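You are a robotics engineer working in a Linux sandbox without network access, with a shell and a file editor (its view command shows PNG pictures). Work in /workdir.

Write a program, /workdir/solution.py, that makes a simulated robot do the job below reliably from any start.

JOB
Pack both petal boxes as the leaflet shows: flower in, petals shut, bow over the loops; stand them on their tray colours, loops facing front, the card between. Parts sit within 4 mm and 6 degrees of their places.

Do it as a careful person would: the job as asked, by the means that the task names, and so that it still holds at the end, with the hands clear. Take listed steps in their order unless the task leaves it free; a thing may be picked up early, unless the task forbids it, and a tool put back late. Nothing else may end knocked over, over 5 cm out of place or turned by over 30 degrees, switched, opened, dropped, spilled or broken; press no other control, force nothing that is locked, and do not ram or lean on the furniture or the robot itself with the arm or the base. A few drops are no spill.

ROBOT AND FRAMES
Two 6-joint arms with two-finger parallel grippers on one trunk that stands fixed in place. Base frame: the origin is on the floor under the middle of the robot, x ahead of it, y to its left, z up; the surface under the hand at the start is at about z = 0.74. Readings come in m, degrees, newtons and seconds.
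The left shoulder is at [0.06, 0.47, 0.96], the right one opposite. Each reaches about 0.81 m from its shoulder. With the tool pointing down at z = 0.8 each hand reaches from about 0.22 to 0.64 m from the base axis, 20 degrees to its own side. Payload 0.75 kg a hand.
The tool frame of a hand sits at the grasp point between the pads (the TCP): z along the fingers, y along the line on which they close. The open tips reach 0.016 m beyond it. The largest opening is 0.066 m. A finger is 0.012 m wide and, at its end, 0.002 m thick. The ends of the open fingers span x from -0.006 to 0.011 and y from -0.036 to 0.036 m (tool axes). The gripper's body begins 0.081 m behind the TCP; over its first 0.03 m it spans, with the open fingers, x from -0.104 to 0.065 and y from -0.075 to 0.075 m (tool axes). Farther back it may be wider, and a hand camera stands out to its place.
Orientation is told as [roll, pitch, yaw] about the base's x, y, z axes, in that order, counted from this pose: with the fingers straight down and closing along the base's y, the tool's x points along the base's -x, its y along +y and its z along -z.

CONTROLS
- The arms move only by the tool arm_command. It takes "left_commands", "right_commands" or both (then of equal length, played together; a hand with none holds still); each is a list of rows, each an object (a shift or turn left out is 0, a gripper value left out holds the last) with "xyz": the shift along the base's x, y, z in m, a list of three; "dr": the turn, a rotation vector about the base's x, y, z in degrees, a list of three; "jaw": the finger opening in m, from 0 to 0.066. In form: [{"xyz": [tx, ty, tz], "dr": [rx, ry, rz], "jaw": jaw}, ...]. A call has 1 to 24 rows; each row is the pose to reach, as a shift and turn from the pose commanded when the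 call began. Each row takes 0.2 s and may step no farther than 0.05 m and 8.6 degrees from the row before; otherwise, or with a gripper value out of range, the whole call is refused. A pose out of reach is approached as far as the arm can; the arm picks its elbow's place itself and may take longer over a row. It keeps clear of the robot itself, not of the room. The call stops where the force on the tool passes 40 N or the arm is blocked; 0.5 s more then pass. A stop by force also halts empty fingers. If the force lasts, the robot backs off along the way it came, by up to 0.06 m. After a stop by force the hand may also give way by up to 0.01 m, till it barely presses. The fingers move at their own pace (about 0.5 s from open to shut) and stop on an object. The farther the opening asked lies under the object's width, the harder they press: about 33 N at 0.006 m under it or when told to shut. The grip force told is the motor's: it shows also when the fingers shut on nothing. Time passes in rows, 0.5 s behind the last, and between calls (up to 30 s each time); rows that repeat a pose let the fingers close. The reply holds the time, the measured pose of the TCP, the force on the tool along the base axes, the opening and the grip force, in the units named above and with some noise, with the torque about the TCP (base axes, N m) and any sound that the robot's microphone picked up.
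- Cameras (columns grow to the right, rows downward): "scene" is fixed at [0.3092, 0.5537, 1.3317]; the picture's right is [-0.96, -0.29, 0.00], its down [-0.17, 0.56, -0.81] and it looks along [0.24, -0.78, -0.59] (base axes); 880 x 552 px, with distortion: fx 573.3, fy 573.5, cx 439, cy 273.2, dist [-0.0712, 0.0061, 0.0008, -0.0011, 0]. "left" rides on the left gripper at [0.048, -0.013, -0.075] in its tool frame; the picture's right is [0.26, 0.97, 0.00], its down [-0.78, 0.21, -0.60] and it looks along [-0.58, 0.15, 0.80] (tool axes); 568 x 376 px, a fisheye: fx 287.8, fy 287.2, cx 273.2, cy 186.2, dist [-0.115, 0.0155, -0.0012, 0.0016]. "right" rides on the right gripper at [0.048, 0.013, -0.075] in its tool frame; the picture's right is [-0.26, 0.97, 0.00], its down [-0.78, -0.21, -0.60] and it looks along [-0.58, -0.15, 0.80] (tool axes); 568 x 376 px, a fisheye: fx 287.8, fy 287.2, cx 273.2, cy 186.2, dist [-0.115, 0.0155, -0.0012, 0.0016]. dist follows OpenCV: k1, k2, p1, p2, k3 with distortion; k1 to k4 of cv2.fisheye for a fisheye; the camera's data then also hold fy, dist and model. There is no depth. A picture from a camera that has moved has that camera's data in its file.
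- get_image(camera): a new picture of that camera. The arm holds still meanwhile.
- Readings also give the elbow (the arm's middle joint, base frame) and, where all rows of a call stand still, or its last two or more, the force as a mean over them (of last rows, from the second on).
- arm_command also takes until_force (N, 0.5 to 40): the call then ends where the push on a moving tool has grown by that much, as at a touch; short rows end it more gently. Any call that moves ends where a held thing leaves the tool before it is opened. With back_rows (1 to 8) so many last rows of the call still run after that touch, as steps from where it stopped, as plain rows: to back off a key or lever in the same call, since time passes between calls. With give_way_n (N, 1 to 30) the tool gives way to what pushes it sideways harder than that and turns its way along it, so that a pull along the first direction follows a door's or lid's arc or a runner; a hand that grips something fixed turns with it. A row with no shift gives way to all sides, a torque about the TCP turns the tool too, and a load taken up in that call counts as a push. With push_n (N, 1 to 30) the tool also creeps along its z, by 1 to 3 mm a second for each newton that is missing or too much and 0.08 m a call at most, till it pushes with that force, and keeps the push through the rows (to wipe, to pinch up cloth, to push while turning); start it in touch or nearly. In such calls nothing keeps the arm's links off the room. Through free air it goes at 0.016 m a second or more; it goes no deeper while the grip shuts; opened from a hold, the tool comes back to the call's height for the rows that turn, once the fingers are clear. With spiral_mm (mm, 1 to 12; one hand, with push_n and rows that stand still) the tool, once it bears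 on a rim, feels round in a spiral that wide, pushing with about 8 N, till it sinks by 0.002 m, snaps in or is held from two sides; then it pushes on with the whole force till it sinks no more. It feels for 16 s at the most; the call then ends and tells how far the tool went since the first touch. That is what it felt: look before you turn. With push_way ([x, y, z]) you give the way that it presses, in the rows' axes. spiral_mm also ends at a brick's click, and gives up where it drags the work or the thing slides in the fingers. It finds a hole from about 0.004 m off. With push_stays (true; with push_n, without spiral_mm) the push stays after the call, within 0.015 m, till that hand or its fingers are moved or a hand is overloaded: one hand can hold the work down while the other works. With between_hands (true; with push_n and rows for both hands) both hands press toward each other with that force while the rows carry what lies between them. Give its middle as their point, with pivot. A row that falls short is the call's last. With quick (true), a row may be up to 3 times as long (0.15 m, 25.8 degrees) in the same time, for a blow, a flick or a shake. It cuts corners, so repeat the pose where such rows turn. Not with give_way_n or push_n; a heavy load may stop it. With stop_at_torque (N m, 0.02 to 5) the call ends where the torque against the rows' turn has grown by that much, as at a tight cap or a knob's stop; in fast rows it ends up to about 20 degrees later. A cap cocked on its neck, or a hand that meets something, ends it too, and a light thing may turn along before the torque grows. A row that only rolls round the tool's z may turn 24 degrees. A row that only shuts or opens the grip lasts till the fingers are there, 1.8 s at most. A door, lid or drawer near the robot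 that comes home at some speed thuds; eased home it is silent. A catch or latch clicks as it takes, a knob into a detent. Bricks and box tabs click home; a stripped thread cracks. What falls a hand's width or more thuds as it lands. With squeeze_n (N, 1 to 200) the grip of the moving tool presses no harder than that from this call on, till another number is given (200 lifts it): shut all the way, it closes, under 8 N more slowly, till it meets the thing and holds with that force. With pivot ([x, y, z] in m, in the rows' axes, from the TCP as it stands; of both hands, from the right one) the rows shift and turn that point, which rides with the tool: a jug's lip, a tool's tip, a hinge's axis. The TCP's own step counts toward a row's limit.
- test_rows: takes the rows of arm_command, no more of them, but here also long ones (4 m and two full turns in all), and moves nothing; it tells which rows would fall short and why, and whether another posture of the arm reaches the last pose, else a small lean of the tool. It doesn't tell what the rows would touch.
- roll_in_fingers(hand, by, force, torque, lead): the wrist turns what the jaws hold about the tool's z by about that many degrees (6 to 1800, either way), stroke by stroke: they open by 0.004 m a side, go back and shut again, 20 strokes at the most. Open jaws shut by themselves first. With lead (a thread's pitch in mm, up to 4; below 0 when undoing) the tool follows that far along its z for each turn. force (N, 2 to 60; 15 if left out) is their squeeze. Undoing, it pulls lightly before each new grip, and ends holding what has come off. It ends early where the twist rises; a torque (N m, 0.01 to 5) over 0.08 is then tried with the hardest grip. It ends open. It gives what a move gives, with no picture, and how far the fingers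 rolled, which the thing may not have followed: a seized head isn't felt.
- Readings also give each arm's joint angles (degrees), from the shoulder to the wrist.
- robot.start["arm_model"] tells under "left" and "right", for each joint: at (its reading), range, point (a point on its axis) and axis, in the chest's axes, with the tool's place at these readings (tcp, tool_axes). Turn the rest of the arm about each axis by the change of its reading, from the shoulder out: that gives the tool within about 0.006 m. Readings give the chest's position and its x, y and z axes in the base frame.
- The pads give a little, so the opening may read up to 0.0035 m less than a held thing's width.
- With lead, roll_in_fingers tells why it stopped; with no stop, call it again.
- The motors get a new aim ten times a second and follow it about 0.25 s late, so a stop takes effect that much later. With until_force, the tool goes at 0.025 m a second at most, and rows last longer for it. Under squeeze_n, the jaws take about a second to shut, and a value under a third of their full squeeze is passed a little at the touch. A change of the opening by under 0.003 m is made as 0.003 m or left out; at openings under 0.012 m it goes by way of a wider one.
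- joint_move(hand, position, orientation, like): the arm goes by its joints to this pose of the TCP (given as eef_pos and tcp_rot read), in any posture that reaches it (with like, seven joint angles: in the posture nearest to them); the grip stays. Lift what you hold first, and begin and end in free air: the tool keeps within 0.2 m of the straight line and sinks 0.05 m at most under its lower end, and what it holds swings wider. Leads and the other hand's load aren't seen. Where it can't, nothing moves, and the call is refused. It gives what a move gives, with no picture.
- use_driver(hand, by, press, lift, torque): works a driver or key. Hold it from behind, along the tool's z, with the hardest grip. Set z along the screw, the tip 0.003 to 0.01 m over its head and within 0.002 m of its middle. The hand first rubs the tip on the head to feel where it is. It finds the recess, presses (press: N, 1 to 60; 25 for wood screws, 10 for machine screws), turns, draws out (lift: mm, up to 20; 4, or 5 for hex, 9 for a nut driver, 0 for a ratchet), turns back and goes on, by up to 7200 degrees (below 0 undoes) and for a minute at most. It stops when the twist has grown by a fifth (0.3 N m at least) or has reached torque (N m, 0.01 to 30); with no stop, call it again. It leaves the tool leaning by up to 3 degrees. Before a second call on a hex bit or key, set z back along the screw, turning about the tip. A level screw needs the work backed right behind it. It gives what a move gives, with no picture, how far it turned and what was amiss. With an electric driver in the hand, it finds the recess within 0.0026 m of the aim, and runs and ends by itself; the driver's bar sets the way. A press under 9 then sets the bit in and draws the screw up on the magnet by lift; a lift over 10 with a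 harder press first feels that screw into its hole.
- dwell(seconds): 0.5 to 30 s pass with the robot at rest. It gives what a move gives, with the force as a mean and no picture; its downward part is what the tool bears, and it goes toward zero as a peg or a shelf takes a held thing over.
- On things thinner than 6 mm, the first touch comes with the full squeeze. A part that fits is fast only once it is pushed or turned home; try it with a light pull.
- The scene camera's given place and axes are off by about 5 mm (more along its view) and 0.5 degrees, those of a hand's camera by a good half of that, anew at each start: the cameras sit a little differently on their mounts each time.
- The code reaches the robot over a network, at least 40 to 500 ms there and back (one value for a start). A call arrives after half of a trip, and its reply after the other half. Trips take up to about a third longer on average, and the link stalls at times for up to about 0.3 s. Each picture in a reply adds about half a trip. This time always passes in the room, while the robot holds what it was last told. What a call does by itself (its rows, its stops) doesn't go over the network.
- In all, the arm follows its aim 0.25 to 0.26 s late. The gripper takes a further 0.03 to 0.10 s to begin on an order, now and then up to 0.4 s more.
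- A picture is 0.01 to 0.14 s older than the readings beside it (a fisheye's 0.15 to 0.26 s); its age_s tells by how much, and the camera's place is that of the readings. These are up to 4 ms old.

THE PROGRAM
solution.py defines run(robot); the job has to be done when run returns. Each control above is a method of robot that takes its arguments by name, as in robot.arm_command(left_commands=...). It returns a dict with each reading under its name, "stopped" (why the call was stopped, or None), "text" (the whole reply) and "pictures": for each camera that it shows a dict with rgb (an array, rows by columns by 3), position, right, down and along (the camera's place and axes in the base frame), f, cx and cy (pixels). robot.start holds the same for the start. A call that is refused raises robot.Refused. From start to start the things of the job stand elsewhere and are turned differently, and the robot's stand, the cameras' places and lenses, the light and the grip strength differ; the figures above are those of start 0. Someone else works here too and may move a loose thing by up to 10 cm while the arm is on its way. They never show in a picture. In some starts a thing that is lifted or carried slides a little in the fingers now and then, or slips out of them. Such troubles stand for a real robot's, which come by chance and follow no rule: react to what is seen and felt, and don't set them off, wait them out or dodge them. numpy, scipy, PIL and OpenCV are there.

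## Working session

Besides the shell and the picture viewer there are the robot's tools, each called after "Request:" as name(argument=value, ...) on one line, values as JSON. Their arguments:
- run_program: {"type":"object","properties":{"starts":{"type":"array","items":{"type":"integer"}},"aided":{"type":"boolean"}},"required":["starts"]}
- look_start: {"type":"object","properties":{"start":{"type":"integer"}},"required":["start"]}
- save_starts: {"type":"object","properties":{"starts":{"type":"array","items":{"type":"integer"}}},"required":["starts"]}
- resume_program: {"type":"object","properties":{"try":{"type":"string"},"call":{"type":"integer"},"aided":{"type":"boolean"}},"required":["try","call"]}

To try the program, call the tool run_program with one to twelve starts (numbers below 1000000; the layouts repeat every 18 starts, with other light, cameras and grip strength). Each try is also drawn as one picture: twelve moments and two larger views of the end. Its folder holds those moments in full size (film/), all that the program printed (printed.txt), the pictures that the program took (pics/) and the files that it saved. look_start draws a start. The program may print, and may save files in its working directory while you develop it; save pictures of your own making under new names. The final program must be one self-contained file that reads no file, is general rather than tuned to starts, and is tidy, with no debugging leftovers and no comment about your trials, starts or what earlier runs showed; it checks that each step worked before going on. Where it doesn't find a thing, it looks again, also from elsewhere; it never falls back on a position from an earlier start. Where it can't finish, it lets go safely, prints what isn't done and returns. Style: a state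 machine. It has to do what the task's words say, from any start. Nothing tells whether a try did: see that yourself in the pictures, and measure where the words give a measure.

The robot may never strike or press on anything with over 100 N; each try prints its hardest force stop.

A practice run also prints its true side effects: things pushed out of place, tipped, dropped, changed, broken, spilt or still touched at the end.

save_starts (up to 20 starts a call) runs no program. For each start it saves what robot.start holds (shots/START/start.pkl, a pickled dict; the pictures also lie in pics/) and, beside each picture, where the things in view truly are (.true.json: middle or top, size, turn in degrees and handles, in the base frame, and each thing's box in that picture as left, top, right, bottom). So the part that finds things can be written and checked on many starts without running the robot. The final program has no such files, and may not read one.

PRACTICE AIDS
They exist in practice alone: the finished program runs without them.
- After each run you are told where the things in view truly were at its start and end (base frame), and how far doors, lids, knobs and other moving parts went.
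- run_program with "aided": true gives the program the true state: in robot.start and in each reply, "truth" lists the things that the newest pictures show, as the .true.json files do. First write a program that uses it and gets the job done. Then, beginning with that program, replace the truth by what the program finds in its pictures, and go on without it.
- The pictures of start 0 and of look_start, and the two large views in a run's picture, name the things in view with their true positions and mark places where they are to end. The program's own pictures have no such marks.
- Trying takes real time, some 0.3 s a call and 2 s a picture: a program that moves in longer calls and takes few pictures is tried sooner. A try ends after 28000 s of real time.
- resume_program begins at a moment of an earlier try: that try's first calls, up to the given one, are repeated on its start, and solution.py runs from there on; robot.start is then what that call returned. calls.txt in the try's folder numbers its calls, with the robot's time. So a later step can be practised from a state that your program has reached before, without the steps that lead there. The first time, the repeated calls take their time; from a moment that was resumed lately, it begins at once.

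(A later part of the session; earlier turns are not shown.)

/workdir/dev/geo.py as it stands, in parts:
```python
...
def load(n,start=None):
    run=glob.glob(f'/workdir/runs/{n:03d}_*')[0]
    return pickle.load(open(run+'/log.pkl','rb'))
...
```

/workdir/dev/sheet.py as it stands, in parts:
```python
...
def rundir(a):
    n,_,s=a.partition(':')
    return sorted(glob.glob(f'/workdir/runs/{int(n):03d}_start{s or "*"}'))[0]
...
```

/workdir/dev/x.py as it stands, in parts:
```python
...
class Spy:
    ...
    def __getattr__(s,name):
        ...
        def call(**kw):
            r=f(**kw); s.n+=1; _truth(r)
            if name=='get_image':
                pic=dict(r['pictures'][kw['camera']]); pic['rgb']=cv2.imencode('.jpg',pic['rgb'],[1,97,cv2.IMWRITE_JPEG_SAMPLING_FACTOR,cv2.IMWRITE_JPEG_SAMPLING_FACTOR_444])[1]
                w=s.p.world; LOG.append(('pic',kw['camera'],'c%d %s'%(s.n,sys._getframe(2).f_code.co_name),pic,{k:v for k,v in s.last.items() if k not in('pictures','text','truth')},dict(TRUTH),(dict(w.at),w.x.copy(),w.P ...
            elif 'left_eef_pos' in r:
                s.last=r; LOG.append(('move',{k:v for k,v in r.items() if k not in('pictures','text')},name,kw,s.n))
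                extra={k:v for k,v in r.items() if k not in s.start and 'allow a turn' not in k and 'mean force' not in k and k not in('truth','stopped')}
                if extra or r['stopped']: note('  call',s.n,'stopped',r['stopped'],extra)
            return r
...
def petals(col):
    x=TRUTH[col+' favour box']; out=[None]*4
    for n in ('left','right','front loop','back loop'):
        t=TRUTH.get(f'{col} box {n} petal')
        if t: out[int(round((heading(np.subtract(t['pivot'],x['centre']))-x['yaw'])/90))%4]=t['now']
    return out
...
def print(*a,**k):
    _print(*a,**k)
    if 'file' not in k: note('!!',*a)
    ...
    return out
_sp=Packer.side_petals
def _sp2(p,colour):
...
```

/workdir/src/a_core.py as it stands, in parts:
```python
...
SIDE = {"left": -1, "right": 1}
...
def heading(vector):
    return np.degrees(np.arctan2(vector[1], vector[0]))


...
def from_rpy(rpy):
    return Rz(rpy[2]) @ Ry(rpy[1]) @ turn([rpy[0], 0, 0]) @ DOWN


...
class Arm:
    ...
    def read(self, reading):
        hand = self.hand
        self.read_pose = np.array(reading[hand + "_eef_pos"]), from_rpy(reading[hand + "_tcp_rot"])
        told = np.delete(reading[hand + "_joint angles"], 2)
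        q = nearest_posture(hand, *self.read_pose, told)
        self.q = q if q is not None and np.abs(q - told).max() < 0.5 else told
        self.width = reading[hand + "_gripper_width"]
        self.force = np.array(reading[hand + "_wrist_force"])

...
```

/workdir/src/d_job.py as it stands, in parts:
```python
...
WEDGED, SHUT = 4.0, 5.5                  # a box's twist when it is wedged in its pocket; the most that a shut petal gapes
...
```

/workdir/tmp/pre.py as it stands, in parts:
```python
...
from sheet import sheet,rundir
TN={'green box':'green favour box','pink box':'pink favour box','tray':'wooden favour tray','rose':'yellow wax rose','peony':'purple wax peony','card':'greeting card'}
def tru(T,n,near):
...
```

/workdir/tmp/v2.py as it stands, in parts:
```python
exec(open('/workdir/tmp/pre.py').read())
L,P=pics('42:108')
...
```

View /workdir/runs/043_start111/film.png

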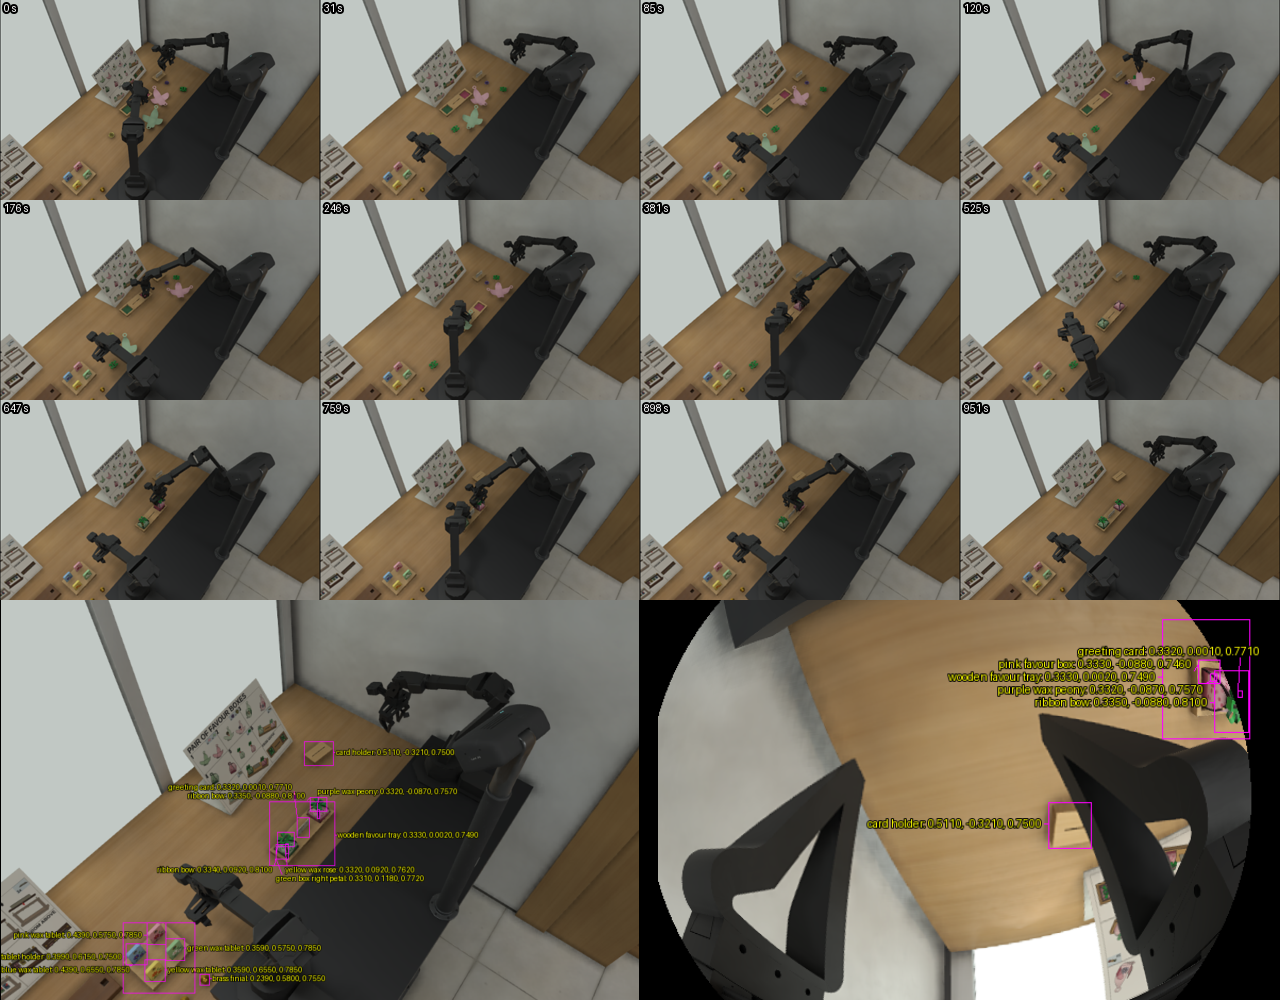

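```bash
cd /workdir; for s in 111 109; do grep '^==' runs/043_start$s/notes.txt | awk '{printf "%s %d/%d/%d; ", $8,$3-a,$5-b,$7-c; a=$3;b=$5;c=$7}'; echo; done; ls -la --time-style=full-iso runs/043_start*/s2.pkl runs/043_start*/log.pkl | awk '{print $7,$9}'; nproc; echo; grep -E '^  G|inch|^==' runs/043_start111/notes.txt | sed -n '11,75p' | cut -c1-150
```

```text
WAKE 2/5/12; SURVEY 18/45/129; CLEAR 51/106/305; FETCH_TRAY 11/29/79; SET_OUT 15/29/87; FLOWER 14/22/62; SINK 7/16/46; SET_OUT 17/33/123; FLOWER 17/29/114; SINK 7/16/69; SHUT 158/185/754; BOW 21/42/110; BOW 20/36/67; STAND 16/32/57; STAND 14/31/62; RESHUT 16/24/58; CARD 17/35/69; UPRIGHT 8/17/31; TIGHTEN 71/94/185; CHECK 8/17/29; RECOVER 4/9/14; SURVEY 1/0/3; CLEAR 0/0/0; TIGHTEN 15/26/56; CHECK 8/18/36; RECOVER 4/9/13; SURVEY 1/0/3; CLEAR 0/0/0; TIGHTEN 17/28/59; CHECK 3/9/14; FINISH 4/8/12; 
WAKE 2/6/13; SURVEY 18/42/121; CLEAR 26/56/161; FETCH_TRAY 10/17/47; SET_OUT 16/27/87; FLOWER 14/20/62; SINK 8/17/51; SET_OUT 17/34/120; FLOWER 15/28/94; SINK 13/27/90; SHUT 607/619/1743; BOW 18/32/71; BOW 20/34/72; STAND 15/29/55; STAND 16/30/59; RESHUT 14/20/46; CARD 3/8/13; RECOVER 3/8/9; SURVEY 9/18/35; CLEAR 0/0/0; CARD 3/10/14; RECOVER 3/7/9; SURVEY 18/42/73; CLEAR 0/0/0; CARD 2/3/7; RECOVER 3/7/9; SURVEY 9/18/34; CLEAR 0/0/0; CARD 3/10/13; RECOVER 3/7/6; SURVEY 9/18/24; CLEAR 0/0/0; CARD 3/10/9; 
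06:10:31.099152196 runs/043_start108/log.pkl
05:30:45.992432850 runs/043_start108/s2.pkl
06:23:03.007175444 runs/043_start109/log.pkl
05:30:46.832141219 runs/043_start109/s2.pkl
06:42:58.843212418 runs/043_start110/log.pkl
05:30:47.033361732 runs/043_start110/s2.pkl
06:14:50.683160222 runs/043_start111/log.pkl
05:30:41.259756999 runs/043_start111/s2.pkl
2

  G c172 t350 g [6.4 5. ] true [0.6, 6.4, 1.3, 5.0] yaw -86.0 -86.3 tray [0.333, 0.001] -90.0 hand [332.1  94.6 783.2] card 0
  G c173 t350 p [4.7 5.8] true [0.9, 5.1, 0.8, 6.2] yaw 86.0 85.8 tray [0.333, 0.001] -90.0 hand [332.3 -94.3 782.5] card 0
    inch 6 calls l 0.31 -> 0.02 r -0.04 -> -0.04
  G c185 t365 g [6.  4.9] true [0.4, 6.0, 0.7, 4.7] yaw -86.0 -86.2 tray [0.333, 0.002] -90.0 hand [332.4  94.4 783.4] card 0
  G c186 t365 p [4.  6.1] true [0.3, 3.9, 0.4, 6.5] yaw 86.0 85.6 tray [0.333, 0.002] -90.0 hand [333.5 -93.8 783. ] card 0
    inch 12 calls l -0.13 -> -0.21 r 0.80 -> 0.19
  G c204 t386 g [3.9 6.7] true [0.5, 4.0, 0.4, 6.4] yaw -86.0 -86.0 tray [0.333, 0.002] -90.0 hand [332.5  94.1 783.9] card 0
  G c205 t386 p [6.7 2.9] true [0.5, 7.0, 0.3, 3.5] yaw 86.0 85.3 tray [0.333, 0.002] -90.0 hand [334.4 -91.9 783.2] card 0
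    inch 12 calls l -0.17 -> -0.63 r 1.38 -> 0.47
  G c223 t408 g [3.8 6.8] true [0.5, 3.9, 0.4, 6.6] yaw -86.0 -86.0 tray [0.333, 0.002] -90.0 hand [332.8  93.3 784.6] card 0
  G c224 t408 p [5.4 4.3] true [0.4, 5.4, 0.3, 4.9] yaw 86.0 85.4 tray [0.333, 0.002] -90.0 hand [332.9 -90.8 783.9] card 0
    inch 12 calls l -0.13 -> 0.11 r -0.35 -> 0.23
  G c242 t429 g [6.9 3.8] true [0.5, 7.1, 0.6, 3.6] yaw -86.0 -86.2 tray [0.333, 0.002] -90.0 hand [332.8  91.2 785.2] card 0
  G c243 t429 p [5.9 3.5] true [0.5, 6.4, 0.3, 4.1] yaw 86.0 85.3 tray [0.333, 0.002] -90.0 hand [333.4 -89.2 783.9] card 0
    inch 2 calls l 0.05 -> -0.04 r -0.20 -> -0.10
  G c251 t439 g [6.4 4.2] true [0.3, 6.3, 0.5, 4.1] yaw -86.0 -86.1 tray [0.333, 0.002] -90.0 hand [332.9  91.2 785.4] card 0
  G c252 t439 p [4.1 5.9] true [0.5, 4.4, 0.7, 6.4] yaw 86.0 85.5 tray [0.333, 0.002] -90.0 hand [332.9 -88.7 784.2] card 0
    inch 12 calls l -0.04 -> 0.11 r -0.68 -> 0.15
  G c270 t461 g [5.3 5.3] true [0.4, 5.4, 0.7, 5.3] yaw -86.0 -85.9 tray [0.333, 0.002] -90.0 hand [332.8  91.3 786.5] card 0
  G c271 t461 p [6.6 2.6] true [0.4, 7.1, 0.3, 3.1] yaw 86.0 85.2 tray [0.333, 0.002] -90.0 hand [333.5 -88.5 784.6] card 0
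    inch 0 calls l -0.11 -> -0.11 r 0.05 -> 0.05
  G c277 t469 g [5.7 4.9] true [0.4, 5.8, 0.7, 4.9] yaw -86.0 -86.0 tray [0.333, 0.002] -90.0 hand [333.1  91.4 786.4] card 0
  G c278 t469 p [3.2 6.6] true [0.3, 3.5, 0.4, 7.0] yaw 86.0 85.3 tray [0.333, 0.002] -90.0 hand [333.4 -87.9 784.4] card 0
    inch 12 calls l -0.19 -> -0.32 r -0.06 -> -0.17
  G c296 t490 g [-0.7  7.1] true [0.6, 3.9, 0.6, 6.9] yaw -86.0 -85.8 tray [0.333, 0.002] -90.0 hand [333.   91.  787.8] card 0
  G c297 t490 p [4.  5.2] true [0.3, 4.6, 0.4, 5.7] yaw 86.0 85.4 tray [0.333, 0.002] -90.0 hand [333.2 -87.6 784.6] card 0
    inch 12 calls l -0.54 -> -0.01 r -0.42 -> 0.20
  G c315 t512 g [-0.6  4.2] true [0.4, 7.0, 0.6, 3.5] yaw -86.0 -86.0 tray [0.333, 0.001] -90.0 hand [332.7  89.3 789. ] card 0
  G c316 t512 p [3.7 5.3] true [0.3, 4.5, 0.4, 5.8] yaw 86.0 85.6 tray [0.333, 0.001] -90.0 hand [334.2 -86.8 785. ] card 0
== call 317 t 515 real 1780 SHUT  -> BOW
== call 338 t 557 real 1890 BOW green -> BOW
== call 358 t 593 real 1957 BOW pink -> STAND
== call 374 t 625 real 2014 STAND green -> STAND
== call 388 t 656 real 2076 STAND pink -> RESHUT
  G c402 t676 g [-0.8  5.3] true [-0.0, 5.8, -0.0, 5.4] yaw -176.0 -175.8 tray [0.332, 0.002] -90.0 hand [334.5  91.3 784.9] card 0
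  G c403 t676 p [4.6 4.6] true [-0.0, 4.8, -0.0, 5.2] yaw 176.0 175.6 tray [0.332, 0.002] -90.0 hand [335.2 -92.9 783.6] card 0
== call 404 t 680 real 2134 RESHUT  -> CARD
== call 421 t 715 real 2203 CARD  -> UPRIGHT
== call 429 t 732 real 2234 UPRIGHT  -> TIGHTEN
  G c442 t756 g [-0.7  6.2] true [-0.0, 6.1, -0.0, 6.4] yaw -177.0 -176.1 tray [0.333, 0.001] -90.0 hand [335.8  91.8 784.1] card 9
  G c443 t756 p [6.2 5.7] true [-0.0, 6.5, -0.0, 6.2] yaw 177.0 175.8 tray [0.333, 0.001] -90.0 hand [337.8 -92.  784.8] card 9
    inch 4 calls l 0.11 -> -0.09 r 0.14 -> -0.09
  G c453 t768 g [12.2  3. ] true [-0.0, 11.5, -0.0, 2.8] yaw -177.0 -176.9 tray [0.333, 0.001] -90.0 hand [335.7  92.2 784.5] card 9
  G c454 t768 p [3.7 6.8] true [-0.0, 3.4, -0.0, 7.2] yaw 176.0 175.3 tray [0.333, 0.001] -90.0 hand [336.7 -91.8 785.9] card 9
  G c470 t791 g [3.5 6.6] true [-0.0, 3.7, -0.0, 6.4] yaw 176.0 175.4 tray [0.332, 0.002] -90.0 hand [338.7  90.2 786.1] card 9
  G c471 t791 p [5.5 5.1] true [-0.0, 5.7, -0.0, 5.6] yaw -177.0 -176.7 tray [0.332, 0.002] -90.0 hand [337.8 -90.7 785.8] card 9
    inch 12 calls l -0.45 -> -0.22 r 0.14 -> -0.67
  G c489 t812 g [2.8 6.9] true [-0.0, 3.0, -0.0, 6.8] yaw 176.0 175.3 tray [0.332, 0.002] -90.0 hand [338.8  90.4 787.1] card 9
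  G c490 t812 p [3.9 6.4] true [-0.0, 3.2, -0.0, 6.6] yaw -176.0 -176.4 tray [0.332, 0.002] -90.0 hand [338.7 -91.8 787.7] card 9
    inch 2 calls l 0.04 -> -0.05 r -0.89 -> -0.03
  G c498 t822 g [4.3 5.5] true [-0.0, 4.6, -0.0, 5.3] yaw 176.0 175.0 tray [0.332, 0.002] -90.0 hand [339.   90.5 787.9] card 9
  G c499 t822 p [4.6 4.6] true [-0.0, 4.7, -0.0, 5.1] yaw -176.0 -176.6 tray [0.332, 0.002] -90.0 hand [339.1 -91.1 788.7] card 9
== call 500 t 826 real 2419 TIGHTEN  -> CHECK
== call 508 t 843 real 2448 CHECK  -> RECOVER
== call 512 t 852 real 2462 RECOVER  -> SURVEY
== call 513 t 852 real 2465 SURVEY  -> CLEAR
== call 513 t 852 real 2465 CLEAR  -> TIGHTEN
  G c526 t875 g [4.6 5.4] true [-0.0, 4.6, -0.0, 5.4] yaw -176.0 -175.8 tray [0.333, 0.002] -90.0 hand [336.6  91.9 783.6] card 9
  G c527 t875 p [4.7 4.5] true [-0.0, 5.0, -0.0, 5.2] yaw 176.0 175.5 tray [0.333, 0.002] -90.0 hand [336.6 -91.8 784.2] card 9
== call 528 t 878 real 2521 TIGHTEN  -> CHECK
== call 536 t 896 real 2557 CHECK  -> RECOVER
== call 540 t 905 real 2570 RECOVER  -> SURVEY
== call 541 t 905 real 2573 SURVEY  -> CLEAR
== call 541 t 905 real 2573 CLEAR  -> TIGHTEN
  G c556 t930 g [5.3 4.9] true [-0.0, 5.4, -0.0, 4.9] yaw -176.0 -175.8 tray [0.333, 0.002] -90.0 hand [336.2  92.2 783.9] card 2
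```

```bash
cd /workdir
grep -E '^  G|inch' runs/043_start109/notes.txt | cut -c1-125 | sed 's/tray.*hand/ /' | head -60
```

```text
  G c153 t294 g [2.4 4.7] true [2.4, 1.5, 7.1, 5.2] yaw 90.0 -88.0   [335.1  93.4 783.6] card 0
  G c154 t294 p [5.6 5.5] true [1.5, 6.0, 0.7, 5.8] yaw 84.0 -96.5   [330.4 -95.2 783.1] card 0
    inch 12 calls r 0.42 -> -0.19
  G c172 t313 g [3.4 4.3] true [4.4, 2.0, 9.5, 8.3] yaw 89.0 -89.6   [335.3  93.1 783.8] card 0
  G c173 t313 p [4.8 7. ] true [2.3, 5.2, 0.5, 7.1] yaw 84.0 -96.7   [330.7 -96.1 784. ] card 0
    inch 12 calls r -0.34 -> 0.83
  G c191 t331 g [4.4 3.7] true [6.3, 2.0, 11.5, 10.9] yaw 89.0 -90.6   [335.4  92.9 784.2] card
  G c192 t331 p [12.6  3.2] true [4.7, 12.4, 1.6, 3.3] yaw 85.0 -95.7   [329.4 -94.8 785.2] car
  G c208 t351 g [4.5 6.9] true [0.5, 4.9, 0.9, 6.1] yaw 85.0 -96.4   [339.3  90.8 784.5] card 0
  G c209 t351 p [4.6 5.2] true [0.5, 4.9, 0.2, 5.3] yaw 92.0 -88.0   [331.4 -95.  785. ] card 0
    inch 12 calls l -0.56 -> -0.13 r -0.12 -> -0.26
  G c227 t370 g [2.9 8. ] true [0.4, 3.4, 0.6, 7.2] yaw 85.0 -96.5   [339.1  90.9 784.9] card 0
  G c228 t370 p [4.7 5. ] true [0.4, 5.0, 0.2, 5.1] yaw 92.0 -88.0   [331.2 -93.7 785.9] card 0
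    inch 2 calls l -0.47 -> -0.03
  G c236 t379 g [4.2 6.7] true [0.4, 4.8, 0.6, 5.7] yaw 85.0 -96.8   [338.8  91.5 785.3] card 0
  G c237 t379 p [5.1 5.4] true [0.9, 5.3, 0.4, 5.5] yaw 92.0 -88.0   [331.3 -93.3 786.4] card 0
    inch 10 calls l -0.21 -> -0.11 r -0.36 -> 0.11
  G c253 t396 g [4.  7.1] true [0.6, 4.7, 0.8, 6.2] yaw 85.0 -96.6   [338.9  91.9 785.6] card 0
  G c254 t396 p [5.7 4. ] true [0.4, 6.0, 0.2, 4.2] yaw 92.0 -87.9   [331.1 -89.9 787.7] card 0
    inch 8 calls l -0.16 -> -0.07 r -0.20 -> -0.09
  G c268 t410 g [5.  5.7] true [0.5, 5.6, 0.4, 4.8] yaw 85.0 -96.7   [339.1  92.  786.2] card 0
  G c269 t410 p [3.4 6.8] true [0.7, 3.9, 0.2, 6.6] yaw 92.0 -88.1   [331.5 -89.8 788.6] card 0
    inch 12 calls l -0.18 -> 0.13 r -0.43 -> 0.21
  G c287 t429 g [4.5 6.1] true [0.4, 5.1, 0.4, 5.2] yaw 85.0 -96.7   [339.   92.2 787.1] card 0
  G c288 t429 p [4.9 4.7] true [0.5, 5.3, 0.3, 5.0] yaw 92.0 -88.2   [331.5 -89.9 788.7] card 0
    inch 2 calls l -0.26 -> 0.07
  G c296 t438 g [5.5 5. ] true [0.5, 6.3, 0.4, 4.2] yaw 85.0 -96.8   [338.9  92.6 787.6] card 0
  G c297 t438 p [5.3 5.2] true [1.0, 5.6, 0.5, 5.4] yaw 92.0 -88.2   [331.5 -89.1 789.3] card 0
    inch 12 calls l -0.06 -> -0.17 r -0.37 -> -0.36
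  G c315 t457 g [2.9 8. ] true [0.3, 3.4, 0.6, 7.2] yaw 85.0 -96.5   [339.6  92.2 788.1] card 0
  G c316 t457 p [3.6 5.9] true [0.6, 4.3, 0.2, 6.0] yaw 92.0 -88.1   [331.2 -87.3 790.3] card 0
    inch 6 calls l -0.90 -> -0.04 r -0.32 -> -0.03
  G c328 t470 g [5.1 5.6] true [0.5, 5.7, 0.6, 5.0] yaw 85.0 -96.7   [339.3  92.6 788.6] card 0
  G c329 t470 p [4.  5.4] true [0.5, 4.6, 0.1, 5.6] yaw 92.0 -88.1   [331.1 -86.7 790.8] card 0
    inch 4 calls l -0.48 -> 0.06 r -0.11 -> -0.03
  G c339 t481 g [5.2 5.4] true [0.5, 5.8, 0.4, 4.6] yaw 85.0 -96.8   [339.1  92.8 788.9] card 0
  G c340 t481 p [3.  6.5] true [0.5, 3.7, 0.1, 6.6] yaw 92.0 -88.3   [331.7 -85.7 791. ] card 0
  G c356 t501 g [7.5 4.9] true [1.4, 7.4, 1.5, 4.9] yaw 92.0 -88.5   [337.8  92.2 785. ] card 0
  G c357 t501 p [5.7 3.9] true [0.6, 6.1, 0.1, 4.2] yaw 84.0 -96.8   [329.1 -94.1 784. ] card 0
    inch 12 calls l 0.52 -> 0.14 r 0.82 -> 0.25
  G c375 t520 g [7.5 3.8] true [0.5, 7.4, 0.7, 3.3] yaw 92.0 -88.3   [338.3  91.7 786.2] card 0
  G c376 t520 p [5.6 4. ] true [0.6, 5.9, 0.2, 4.4] yaw 84.0 -96.9   [329.4 -94.4 784.6] card 0
    inch 10 calls l 0.24 -> -0.04 r 0.34 -> 0.03
  G c392 t537 g [4.4 6.3] true [0.6, 4.7, 0.7, 6.2] yaw 92.0 -88.2   [338.9  91.4 787. ] card 0
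  G c393 t537 p [5.3 4.4] true [0.6, 5.6, 0.2, 4.8] yaw 84.0 -97.0   [329.3 -93.8 785.2] card 0
    inch 8 calls l -0.67 -> 0.09 r 0.01 -> -0.05
  G c407 t551 g [7.  3.9] true [0.4, 7.2, 0.5, 3.3] yaw 92.0 -88.2   [338.4  90.7 787.5] card 0
  G c408 t551 p [2.8 6.4] true [0.3, 3.6, 0.2, 6.5] yaw 84.0 -97.2   [329.5 -93.1 785.7] card 0
    inch 4 calls l 0.19 -> 0.09 r -0.34 -> -0.11
  G c418 t562 g [6.7 4.4] true [0.7, 6.7, 0.5, 4.1] yaw 92.0 -88.3   [338.4  90.6 788.3] card 0
  G c419 t562 p [5.5 4.1] true [0.6, 5.8, 0.1, 4.5] yaw 84.0 -97.0   [329.4 -92.1 786.6] card 0
    inch 12 calls l 0.04 -> -0.15 r -0.20 -> -0.02
  G c437 t581 g [3.7 6.7] true [0.6, 4.0, 0.4, 6.7] yaw 92.0 -88.2   [338.7  90.5 788.9] card 0
  G c438 t581 p [5.6 3.9] true [0.6, 5.9, 0.1, 4.4] yaw 84.0 -97.0   [329.  -91.5 787.6] card 0
    inch 12 calls l -0.37 -> -0.95 r 0.40 -> 1.44
  G c456 t600 g [2.9 7.4] true [0.5, 3.1, 0.3, 7.3] yaw 92.0 -88.0   [339.1  89.9 789.4] card 0
  G c457 t600 p [10.7  2.5] true [0.6, 10.4, 3.0, 2.7] yaw 85.0 -96.1   [328.2 -89.9 789.2] car
  G c471 t618 g [5.9 6.8] true [1.5, 6.1, 1.5, 6.4] yaw 84.0 -96.8   [339.8  91.9 784.5] card 0
  G c472 t618 p [2.8 7.1] true [0.5, 3.4, 0.1, 6.9] yaw 92.0 -89.0   [331.1 -94.6 785.8] card 0
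    inch 6 calls l -0.40 -> 0.01 r -1.20 -> -0.06
```

```bash
cd /workdir; grep -E '^  G|inch|^!!' runs/043_start110/notes.txt | cut -c1-125 | sed 's/tray.*hand/ /' | head -64
```

```text
  G c181 t334 g [6.8 6. ] true [1.3, 6.3, 1.5, 6.0] yaw -89.0 -88.8   [342.6  91.7 783.3] card 
  G c182 t334 p [6.6 7.5] true [1.8, 7.0, 2.8, 7.1] yaw -96.0 83.8   [332.6 -96.  784.1] card 0
  G c197 t353 g [7.5 8.2] true [3.0, 7.3, 3.0, 8.1] yaw -96.0 -96.7   [344.2  90.3 786.2] card 0
  G c198 t353 p [5.2 5.5] true [0.2, 4.9, 0.5, 5.3] yaw -89.0 91.3   [334.1 -97.2 782.8] card 0
  G c214 t374 g [8.2 5.9] true [2.2, 7.8, 2.5, 6.4] yaw -89.0 -89.5   [343.4  89.9 784. ] card 0
  G c215 t374 p [5.6 7.1] true [1.1, 5.7, 1.9, 6.8] yaw -96.0 83.4   [332.4 -95.9 783.2] card 0
  G c230 t393 g [5.1 8.9] true [2.5, 5.6, 2.3, 8.6] yaw -95.0 -97.0   [344.4  90.6 784.9] card 0
  G c231 t393 p [5.7 5. ] true [0.4, 5.7, 0.7, 5.0] yaw -89.0 91.3   [335.6 -95.9 785.6] card 0
  G c247 t414 g [6.6 4.2] true [0.4, 6.6, 0.6, 4.1] yaw -89.0 -89.0   [343.1  89.6 783.4] card 0
  G c248 t414 p [5.3 5. ] true [0.3, 5.3, 0.3, 4.9] yaw -97.0 82.5   [333.4 -95.4 784.3] card 0
    inch 12 calls l 0.80 -> -0.11 r 0.15 -> 0.38
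  G c266 t434 g [3.8 7.2] true [0.6, 3.7, 0.4, 6.9] yaw -89.0 -88.8   [344.2  88.3 783.2] card 0
  G c267 t434 p [5.2 5. ] true [0.3, 5.3, 0.4, 4.9] yaw -97.0 82.4   [333.6 -94.3 785.2] card 0
    inch 10 calls l -0.40 -> -0.09 r -0.10 -> 0.05
  G c283 t451 g [-0.4  5.9] true [0.5, 3.8, 0.4, 6.6] yaw -89.0 -88.8   [344.7  81.  782.6] car
  G c284 t451 p [4.9 5.5] true [0.2, 5.0, 0.4, 5.3] yaw -97.0 82.3   [333.1 -94.2 786. ] card 0
    inch 12 calls l -0.88 -> -0.25 r -0.54 -> 0.04
  G c302 t470 g [-0.8 10.3] true [0.5, 3.4, 0.4, 7.1] yaw -89.0 -89.0   [345.1  74.9 782.9] car
  G c303 t470 p [4.8 5.9] true [0.2, 5.0, 0.8, 5.6] yaw -97.0 82.4   [333.8 -93.9 787.1] card 0
    inch 12 calls l -1.32 -> 0.19 r 0.18 -> 0.10
  G c321 t489 g [-0.6  3.4] true [0.4, 5.9, 2.3, 6.3] yaw -89.0 -89.3   [344.3  73.  783.2] car
  G c322 t489 p [3.9 6.5] true [0.2, 3.9, 0.5, 6.3] yaw -97.0 82.5   [333.5 -93.3 788. ] card 0
    inch 2 calls r -0.15 -> -0.07
  G c330 t498 g [ 7.3 12.1] true [1.1, 6.5, 3.0, 7.0] yaw -90.0 -89.5   [344.5  73.6 782.6] car
  G c331 t498 p [3.9 6.5] true [0.2, 4.0, 0.5, 6.3] yaw -97.0 82.5   [333.8 -93.3 788.3] card 0
!! SHUT: the petals do not stay shut
  G c353 t539 g [10.1  5.4] true [4.3, 10.0, 4.6, 8.2] yaw -91.0 -90.8   [343.6  90.6 785.4] ca
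  G c354 t539 p [5.5 5.2] true [0.5, 5.5, 0.5, 5.1] yaw -97.0 82.6   [331.7 -96.1 784.1] card 0
  G c369 t558 g [8.2 7. ] true [3.3, 7.8, 2.5, 7.3] yaw -96.0 -97.4   [346.6  88.8 785.2] card 
  G c370 t558 p [6.2 6. ] true [0.8, 6.1, 1.6, 5.8] yaw -90.0 90.1   [334.5 -95.6 785.8] card 0
  G c386 t579 g [8.1 6.3] true [2.5, 7.7, 2.7, 6.9] yaw -91.0 -90.7   [344.8  89.4 784.9] card 
  G c387 t579 p [6.3 6.3] true [1.1, 6.3, 1.7, 6.1] yaw -97.0 82.3   [331.5 -95.4 784.3] card 0
  G c403 t599 g [8.3 7.5] true [4.6, 8.1, 5.4, 9.7] yaw -95.0 -96.9   [347.   89.7 785.2] card 
  G c404 t599 p [5.7 5.6] true [0.4, 5.5, 1.0, 5.4] yaw -90.0 90.1   [333.3 -97.3 783.5] card 0
  G c419 t619 g [5.8 4.7] true [0.4, 5.9, 0.6, 4.6] yaw -90.0 -90.2   [344.4  88.2 784.2] card 0
  G c420 t619 p [6.1 5.8] true [0.9, 6.1, 1.3, 5.7] yaw -97.0 82.0   [330.9 -96.3 784.2] card 0
    inch 8 calls l 0.10 -> -0.10 r -1.00 -> 0.11
  G c434 t635 g [4.2 6.3] true [0.6, 4.3, 0.4, 6.2] yaw -90.0 -89.9   [344.3  88.8 785. ] card 0
  G c435 t635 p [7.  3.2] true [0.2, 6.9, 0.3, 3.2] yaw -97.0 81.5   [332.1 -96.7 784.2] card 0
    inch 12 calls l 0.32 -> -0.87 r 0.63 -> 0.03
  G c453 t654 g [-0.7  7.8] true [0.5, 3.2, 0.5, 7.5] yaw -90.0 -89.7   [345.7  87.9 786.5] card
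  G c454 t654 p [4.3 6.2] true [0.2, 4.4, 0.5, 5.9] yaw -98.0 81.4   [331.4 -95.1 784.9] card 0
    inch 12 calls l -1.08 -> -0.18 r -0.58 -> 0.28
  G c472 t673 g [4.9 5.9] true [0.7, 4.7, 0.4, 5.9] yaw -90.0 -89.8   [344.3  87.9 787.4] card 0
  G c473 t673 p [5. 6.] true [0.6, 5.1, 0.8, 5.8] yaw -97.0 81.6   [332.2 -95.1 784.4] card 0
    inch 8 calls l 0.73 -> -0.07 r 0.52 -> 0.02
  G c487 t689 g [-0.7  6.6] true [0.6, 4.2, 0.4, 6.4] yaw -90.0 -89.9   [345.3  88.6 787.4] card
  G c488 t689 p [6.2 4.7] true [0.4, 6.0, 0.8, 4.8] yaw -97.0 81.5   [333.2 -93.9 784.9] card 0
    inch 12 calls l -0.88 -> 0.12 r 1.28 -> 0.00
  G c506 t708 g [7.2 3.5] true [0.4, 7.2, 0.6, 3.4] yaw -90.0 -90.0   [344.4  87.6 788.2] card 0
  G c507 t708 p [6.8 3.4] true [0.2, 6.6, 0.3, 3.5] yaw -98.0 81.4   [332.4 -93.5 784.8] card 0
    inch 12 calls l 0.33 -> -0.36 r 0.50 -> -0.04
  G c525 t727 g [3.1 7.5] true [0.5, 3.3, 0.6, 7.3] yaw -90.0 -89.8   [345.3  87.5 789.2] card 0
  G c526 t727 p [4.5 5.6] true [0.2, 4.9, 0.4, 5.3] yaw -98.0 81.5   [332.9 -89.3 785.5] card 0
    inch 12 calls l -0.50 -> 0.09 r 0.38 -> -0.36
  G c544 t747 g [5.4 5.1] true [0.4, 5.4, 0.5, 5.0] yaw -90.0 -89.9   [344.9  85.9 790.2] card 0
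  G c545 t747 p [4.1 6.1] true [0.2, 4.6, 0.8, 5.9] yaw -97.0 81.6   [333.1 -87.6 785.9] card 0
    inch 12 calls l -0.08 -> 0.02 r 0.31 -> -1.21
  G c563 t767 g [6.5 3.9] true [0.3, 6.6, 0.5, 3.8] yaw -90.0 -90.0   [345.2  84.5 791.6] card 0
  G c564 t767 p [3.3 7.4] true [0.2, 3.3, 0.5, 7.1] yaw -98.0 81.5   [332.5 -84.6 786.5] card 0
    inch 12 calls l -0.06 -> -0.36 r -0.50 -> -0.03
  G c582 t787 g [-0.5  6.9] true [0.5, 3.7, 0.4, 6.9] yaw -90.0 -89.6   [345.5  83.7 792.6] card
  G c583 t787 p [4.4 4.6] true [0.2, 5.5, 0.3, 4.7] yaw -98.0 81.4   [333.5 -83.8 786.7] card 0
!! SHUT: the petals do not stay shut
```

```bash
cd /workdir; cat > tmp/b1.py <<'E'
exec(open('/workdir/tmp/pre.py').read())
def pet(T,col,yaw):
    x=T[col+' favour box']; out=[None]*4
    for n in ('left','right','front loop','back loop'):
        t=T.get(f'{col} box {n} petal')
        if t: out[int(round((heading(np.subtract(t['pivot'],x['centre']))-yaw)/90))%4]=t['now']
    return out
for run in sys.argv[1:]:
    L=pickle.load(open(rundir(run)+'/log.pkl','rb'))
    rows={'left':[],'right':[]}; pin={}; pre={}; prev=None
    for e in L:
        if e[0]=='move':
            r=e[1]
            for h in SIDE:
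                w=r[h+'_gripper_width']
                if 0.049<w<0.058 and r[h+'_eef_pos'][2]<0.8:
                    if prev[h+'_gripper_width']>0.058: pre[h]=prev,r
                    pin[h]=r
            prev=r
        elif e[0]=='pic' and 'side_petals' in e[2] and e[1] in pin:
            h=e[1]; T=e[5]; col='green' if (T['green favour box']['centre'][1]>0)==(h=='left') else 'pink'
            b=T[col+' favour box']; R=from_rpy(pin[h][h+'_tcp_rot']); y=R[:,1]
            a=pet(T,col,heading(y)-90)
            rows[h].append((int(e[2].split()[0][1:]),a,pre[h][0],pre[h][1],pin[h],e[4],y,T['wooden favour tray'])); del pin[h]
    for h in SIDE:
        print(run,h)
        y0=None
        for n,a,r0,r1,r2,r3,y,tr in rows[h][:int(14)]:
            if None in a: continue
            y=np.round(y); P=[np.array(r[h+'_eef_pos'])*1e3 for r in(r0,r1,r2,r3)]
            print(n,'sum %.1f off %.2f'%(a[1]+a[3],(a[3]-a[1])/2*.183),'| open %.1f shut %.1f rolled %.1f after %.1f'%tuple(p@y for p in P),'| res %.2f'%(P[2]@y-(a[3]-a[1])/2*.183),'w %.1f'%(r2[h+'_gripper_width']*1e3),'rot',r2[h+'_tcp_rot'],'F',r2[h+'_wrist_force'])
E
python3 tmp/b1.py 43:111 43:109 | cut -c1-170
```

```text
43:111 left
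172 sum 11.4 off 0.13 | open -332.4 shut -331.9 rolled -332.0 after -331.8 | res -332.13 w 54.7 rot [2.4, 0.7, 102.4] F [2.7, -3.6, -0.3]
185 sum 10.7 off 0.12 | open -332.1 shut -332.1 rolled -331.9 after -332.2 | res -332.02 w 54.4 rot [2.3, 0.8, 99.2] F [-2.4, 5.0, 0.0]
204 sum 10.4 off -0.22 | open -332.3 shut -332.2 rolled -332.4 after -332.3 | res -332.18 w 54.1 rot [2.2, 1.0, 99.8] F [2.4, -1.5, -0.3]
223 sum 10.5 off -0.25 | open -332.9 shut -332.7 rolled -332.8 after -332.6 | res -332.55 w 54.1 rot [2.1, 1.2, 100.4] F [1.8, -2.0, -0.5]
242 sum 10.7 off 0.32 | open -332.6 shut -332.5 rolled -332.4 after -332.7 | res -332.72 w 54.1 rot [2.5, 1.5, 101.3] F [-3.7, 5.2, 0.3]
251 sum 10.4 off 0.20 | open -332.8 shut -332.6 rolled -332.5 after -332.8 | res -332.70 w 54.1 rot [2.5, 1.5, 101.7] F [-2.5, 4.3, 0.4]
270 sum 10.7 off 0.01 | open -332.6 shut -332.3 rolled -332.5 after -332.6 | res -332.51 w 54.1 rot [2.5, 1.4, 101.8] F [1.5, -0.5, -0.2]
277 sum 10.7 off 0.08 | open -332.6 shut -332.4 rolled -332.6 after -332.9 | res -332.68 w 54.1 rot [2.6, 1.3, 101.9] F [2.1, -1.8, -0.1]
296 sum 10.8 off -0.27 | open -333.1 shut -332.9 rolled -333.0 after -332.8 | res -332.73 w 53.8 rot [2.6, 1.4, 102.2] F [1.9, -0.9, 0.9]
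315 sum 10.5 off 0.32 | open -332.5 shut -332.3 rolled -332.6 after -332.6 | res -332.92 w 53.8 rot [3.1, 1.7, 103.3] F [1.1, -1.3, -0.1]
402 sum 11.2 off 0.04 | open 94.0 shut 92.6 rolled 93.8 after 94.5 | res 93.76 w 53.8 rot [-1.2, 2.0, 12.2] F [2.1, -4.0, -1.4]
442 sum 12.5 off -0.03 | open 93.4 shut 92.4 rolled 93.5 after 94.2 | res 93.53 w 53.8 rot [-1.1, 2.0, 12.3] F [5.6, -5.9, 0.7]
453 sum 14.3 off 0.80 | open 94.0 shut 94.2 rolled 93.9 after 94.5 | res 93.10 w 53.8 rot [-1.1, 2.0, 9.7] F [1.2, -1.4, 0.1]
470 sum 10.1 off -0.25 | open 93.3 shut 91.7 rolled 92.7 after 92.5 | res 92.95 w 53.4 rot [-1.9, 1.9, -4.1] F [-1.6, 2.0, 1.2]
43:111 right
173 sum 11.3 off -0.10 | open 332.0 shut 331.8 rolled 331.8 after 331.9 | res 331.90 w 55.0 rot [-0.9, 0.5, -98.8] F [3.1, 4.9, -1.6]
186 sum 10.4 off -0.24 | open 331.9 shut 332.2 rolled 332.1 after 333.1 | res 332.34 w 54.4 rot [-0.8, 0.8, -95.8] F [-0.1, -0.1, -0.3]
205 sum 10.5 off 0.32 | open 332.6 shut 333.2 rolled 333.0 after 334.0 | res 332.68 w 54.4 rot [-0.6, 1.5, -96.1] F [2.4, 1.9, 0.4]
224 sum 10.3 off 0.05 | open 333.2 shut 333.0 rolled 333.1 after 332.6 | res 333.05 w 54.4 rot [-0.9, 1.9, -97.3] F [0.0, -0.7, 1.0]
243 sum 10.5 off 0.21 | open 333.3 shut 333.6 rolled 333.5 after 333.1 | res 333.29 w 55.0 rot [-1.0, 2.3, -98.9] F [-0.2, -0.2, -0.2]
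252 sum 10.8 off -0.18 | open 333.2 shut 333.1 rolled 333.1 after 332.6 | res 333.28 w 54.7 rot [-1.2, 2.5, -99.0] F [-0.2, -1.4, 2.5]
271 sum 10.2 off 0.37 | open 333.4 shut 333.6 rolled 333.5 after 333.2 | res 333.13 w 55.0 rot [-1.1, 2.5, -99.7] F [-0.8, -1.4, 0.2]
278 sum 10.5 off -0.32 | open 333.2 shut 332.9 rolled 332.9 after 333.2 | res 333.22 w 55.0 rot [-1.4, 2.5, -100.1] F [-0.7, -1.5, 0.2]
297 sum 10.3 off -0.10 | open 333.1 shut 333.3 rolled 333.3 after 333.0 | res 333.40 w 55.4 rot [-1.3, 2.9, -100.6] F [-0.6, -1.0, 0.8]
316 sum 10.3 off -0.12 | open 333.7 shut 333.2 rolled 333.3 after 334.0 | res 333.42 w 55.7 rot [-1.7, 3.2, -101.6] F [0.1, -1.3, -0.4]
403 sum 10.0 off -0.04 | open -89.8 shut -90.1 rolled -90.4 after -91.5 | res -90.36 w 54.1 rot [1.0, 0.8, -8.6] F [1.9, 2.8, -0.1]
443 sum 12.7 off 0.03 | open -89.9 shut -89.9 rolled -90.5 after -90.4 | res -90.53 w 53.8 rot [0.9, 0.8, -8.1] F [0.0, -0.2, 0.7]
454 sum 10.6 off -0.35 | open -90.6 shut -91.0 rolled -90.7 after -90.2 | res -90.35 w 53.4 rot [0.9, 1.0, -5.4] F [-0.8, -0.5, -0.4]
471 sum 11.3 off 0.01 | open -90.8 shut -91.1 rolled -89.1 after -89.0 | res -89.11 w 53.4 rot [1.2, 0.5, 6.8] F [-3.0, -4.4, 1.0]
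43:109 left
153 sum 6.7 off -0.34 | open -336.0 shut -337.6 rolled -336.6 after -336.7 | res -336.26 w 54.6 rot [2.5, 0.2, 100.6] F [4.7, -4.7, -0.8]
208 sum 11.0 off -0.11 | open -339.7 shut -339.7 rolled -340.6 after -340.9 | res -340.49 w 54.2 rot [2.4, 0.9, 83.2] F [-4.1, 4.9, 0.1]
227 sum 10.6 off -0.35 | open -340.5 shut -340.7 rolled -340.7 after -340.7 | res -340.35 w 54.2 rot [2.4, 0.8, 85.8] F [0.5, 0.3, -0.6]
236 sum 10.5 off -0.08 | open -340.3 shut -340.4 rolled -340.4 after -340.4 | res -340.32 w 53.9 rot [2.5, 0.7, 85.6] F [3.3, -3.9, 1.0]
253 sum 10.9 off -0.14 | open -340.3 shut -340.7 rolled -340.5 after -340.4 | res -340.36 w 53.9 rot [2.5, 0.8, 85.4] F [2.6, -3.2, 0.1]
268 sum 10.4 off 0.07 | open -340.3 shut -340.4 rolled -340.5 after -340.6 | res -340.57 w 53.9 rot [2.5, 0.7, 85.1] F [0.9, -0.4, -0.5]
287 sum 10.3 off -0.01 | open -340.3 shut -340.3 rolled -340.4 after -340.5 | res -340.39 w 53.6 rot [2.5, 0.7, 84.9] F [0.2, 0.2, -0.4]
296 sum 10.5 off 0.19 | open -340.2 shut -340.2 rolled -340.3 after -340.4 | res -340.49 w 53.6 rot [2.6, 0.6, 84.7] F [0.4, -0.8, 0.3]
315 sum 10.6 off -0.35 | open -340.5 shut -340.6 rolled -340.7 after -341.1 | res -340.35 w 53.6 rot [2.5, 0.6, 84.6] F [-0.3, -1.3, 0.2]
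328 sum 10.7 off 0.06 | open -340.3 shut -340.3 rolled -340.4 after -340.8 | res -340.46 w 53.6 rot [2.6, 0.5, 84.6] F [0.0, -1.1, 0.2]
339 sum 10.4 off 0.11 | open -340.3 shut -340.3 rolled -340.4 after -340.6 | res -340.51 w 53.2 rot [2.6, 0.5, 84.4] F [-0.2, -1.2, -0.1]
356 sum 12.3 off 0.23 | open -340.9 shut -341.0 rolled -339.8 after -339.5 | res -340.03 w 54.2 rot [2.5, 0.3, 99.0] F [3.2, -3.7, -0.2]
375 sum 10.7 off 0.38 | open -339.9 shut -339.9 rolled -339.9 after -340.0 | res -340.28 w 53.9 rot [2.4, 0.5, 95.9] F [1.3, -1.8, 0.3]
392 sum 10.9 off -0.14 | open -340.3 shut -340.3 rolled -340.1 after -340.6 | res -339.96 w 53.6 rot [2.3, 0.5, 95.9] F [-3.2, 3.9, -0.5]
43:109 right
154 sum 11.8 off -0.02 | open 332.8 shut 333.0 rolled 332.8 after 332.5 | res 332.82 w 54.2 rot [2.6, 0.6, -97.1] F [1.5, 0.4, -2.5]
173 sum 12.3 off 0.17 | open 333.1 shut 332.6 rolled 332.8 after 332.9 | res 332.63 w 53.9 rot [2.7, 0.6, -94.6] F [1.0, 1.8, -0.5]
192 sum 15.7 off -0.83 | open 331.9 shut 331.6 rolled 331.8 after 331.6 | res 332.63 w 53.9 rot [2.3, 0.9, -95.3] F [-0.7, -2.5, -1.0]
209 sum 10.2 off 0.04 | open 332.4 shut 332.5 rolled 333.5 after 333.6 | res 333.46 w 53.9 rot [2.7, 0.3, -82.3] F [-3.6, -4.5, 1.3]
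228 sum 10.1 off 0.01 | open 333.7 shut 333.1 rolled 333.2 after 333.4 | res 333.19 w 53.6 rot [2.5, 0.5, -85.9] F [-2.1, -3.6, 0.1]
254 sum 10.2 off -0.16 | open 332.9 shut 332.9 rolled 332.9 after 333.2 | res 333.06 w 52.8 rot [2.2, 1.3, -86.2] F [-1.6, -2.6, 0.2]
269 sum 10.5 off 0.25 | open 333.1 shut 333.0 rolled 333.5 after 333.6 | res 333.25 w 52.8 rot [2.1, 1.5, -86.0] F [1.5, 0.8, 0.4]
288 sum 10.3 off -0.03 | open 333.0 shut 332.9 rolled 333.3 after 333.6 | res 333.33 w 52.8 rot [1.9, 1.6, -85.7] F [-1.3, -1.7, -0.1]
316 sum 10.3 off 0.16 | open 333.5 shut 333.1 rolled 333.2 after 333.3 | res 333.04 w 52.5 rot [1.8, 2.2, -85.7] F [1.6, 1.3, -1.0]
329 sum 10.2 off 0.09 | open 333.0 shut 333.0 rolled 333.2 after 333.2 | res 333.11 w 52.2 rot [1.7, 2.5, -85.6] F [-1.5, -2.1, 1.1]
340 sum 10.3 off 0.27 | open 333.1 shut 333.2 rolled 333.3 after 333.8 | res 333.03 w 52.2 rot [1.8, 2.4, -85.6] F [0.3, 1.2, -0.2]
357 sum 10.3 off -0.17 | open 332.4 shut 332.7 rolled 331.9 after 331.3 | res 332.07 w 54.2 rot [3.0, 1.0, -98.9] F [4.3, 4.9, -0.6]
376 sum 10.3 off -0.14 | open 331.8 shut 331.6 rolled 331.8 after 331.6 | res 331.94 w 53.9 rot [3.1, 1.0, -96.0] F [2.4, 3.8, -1.0]
393 sum 10.4 off -0.07 | open 331.9 shut 331.4 rolled 331.3 after 331.4 | res 331.37 w 53.6 rot [3.1, 0.9, -96.2] F [0.2, 1.3, -0.2]
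```

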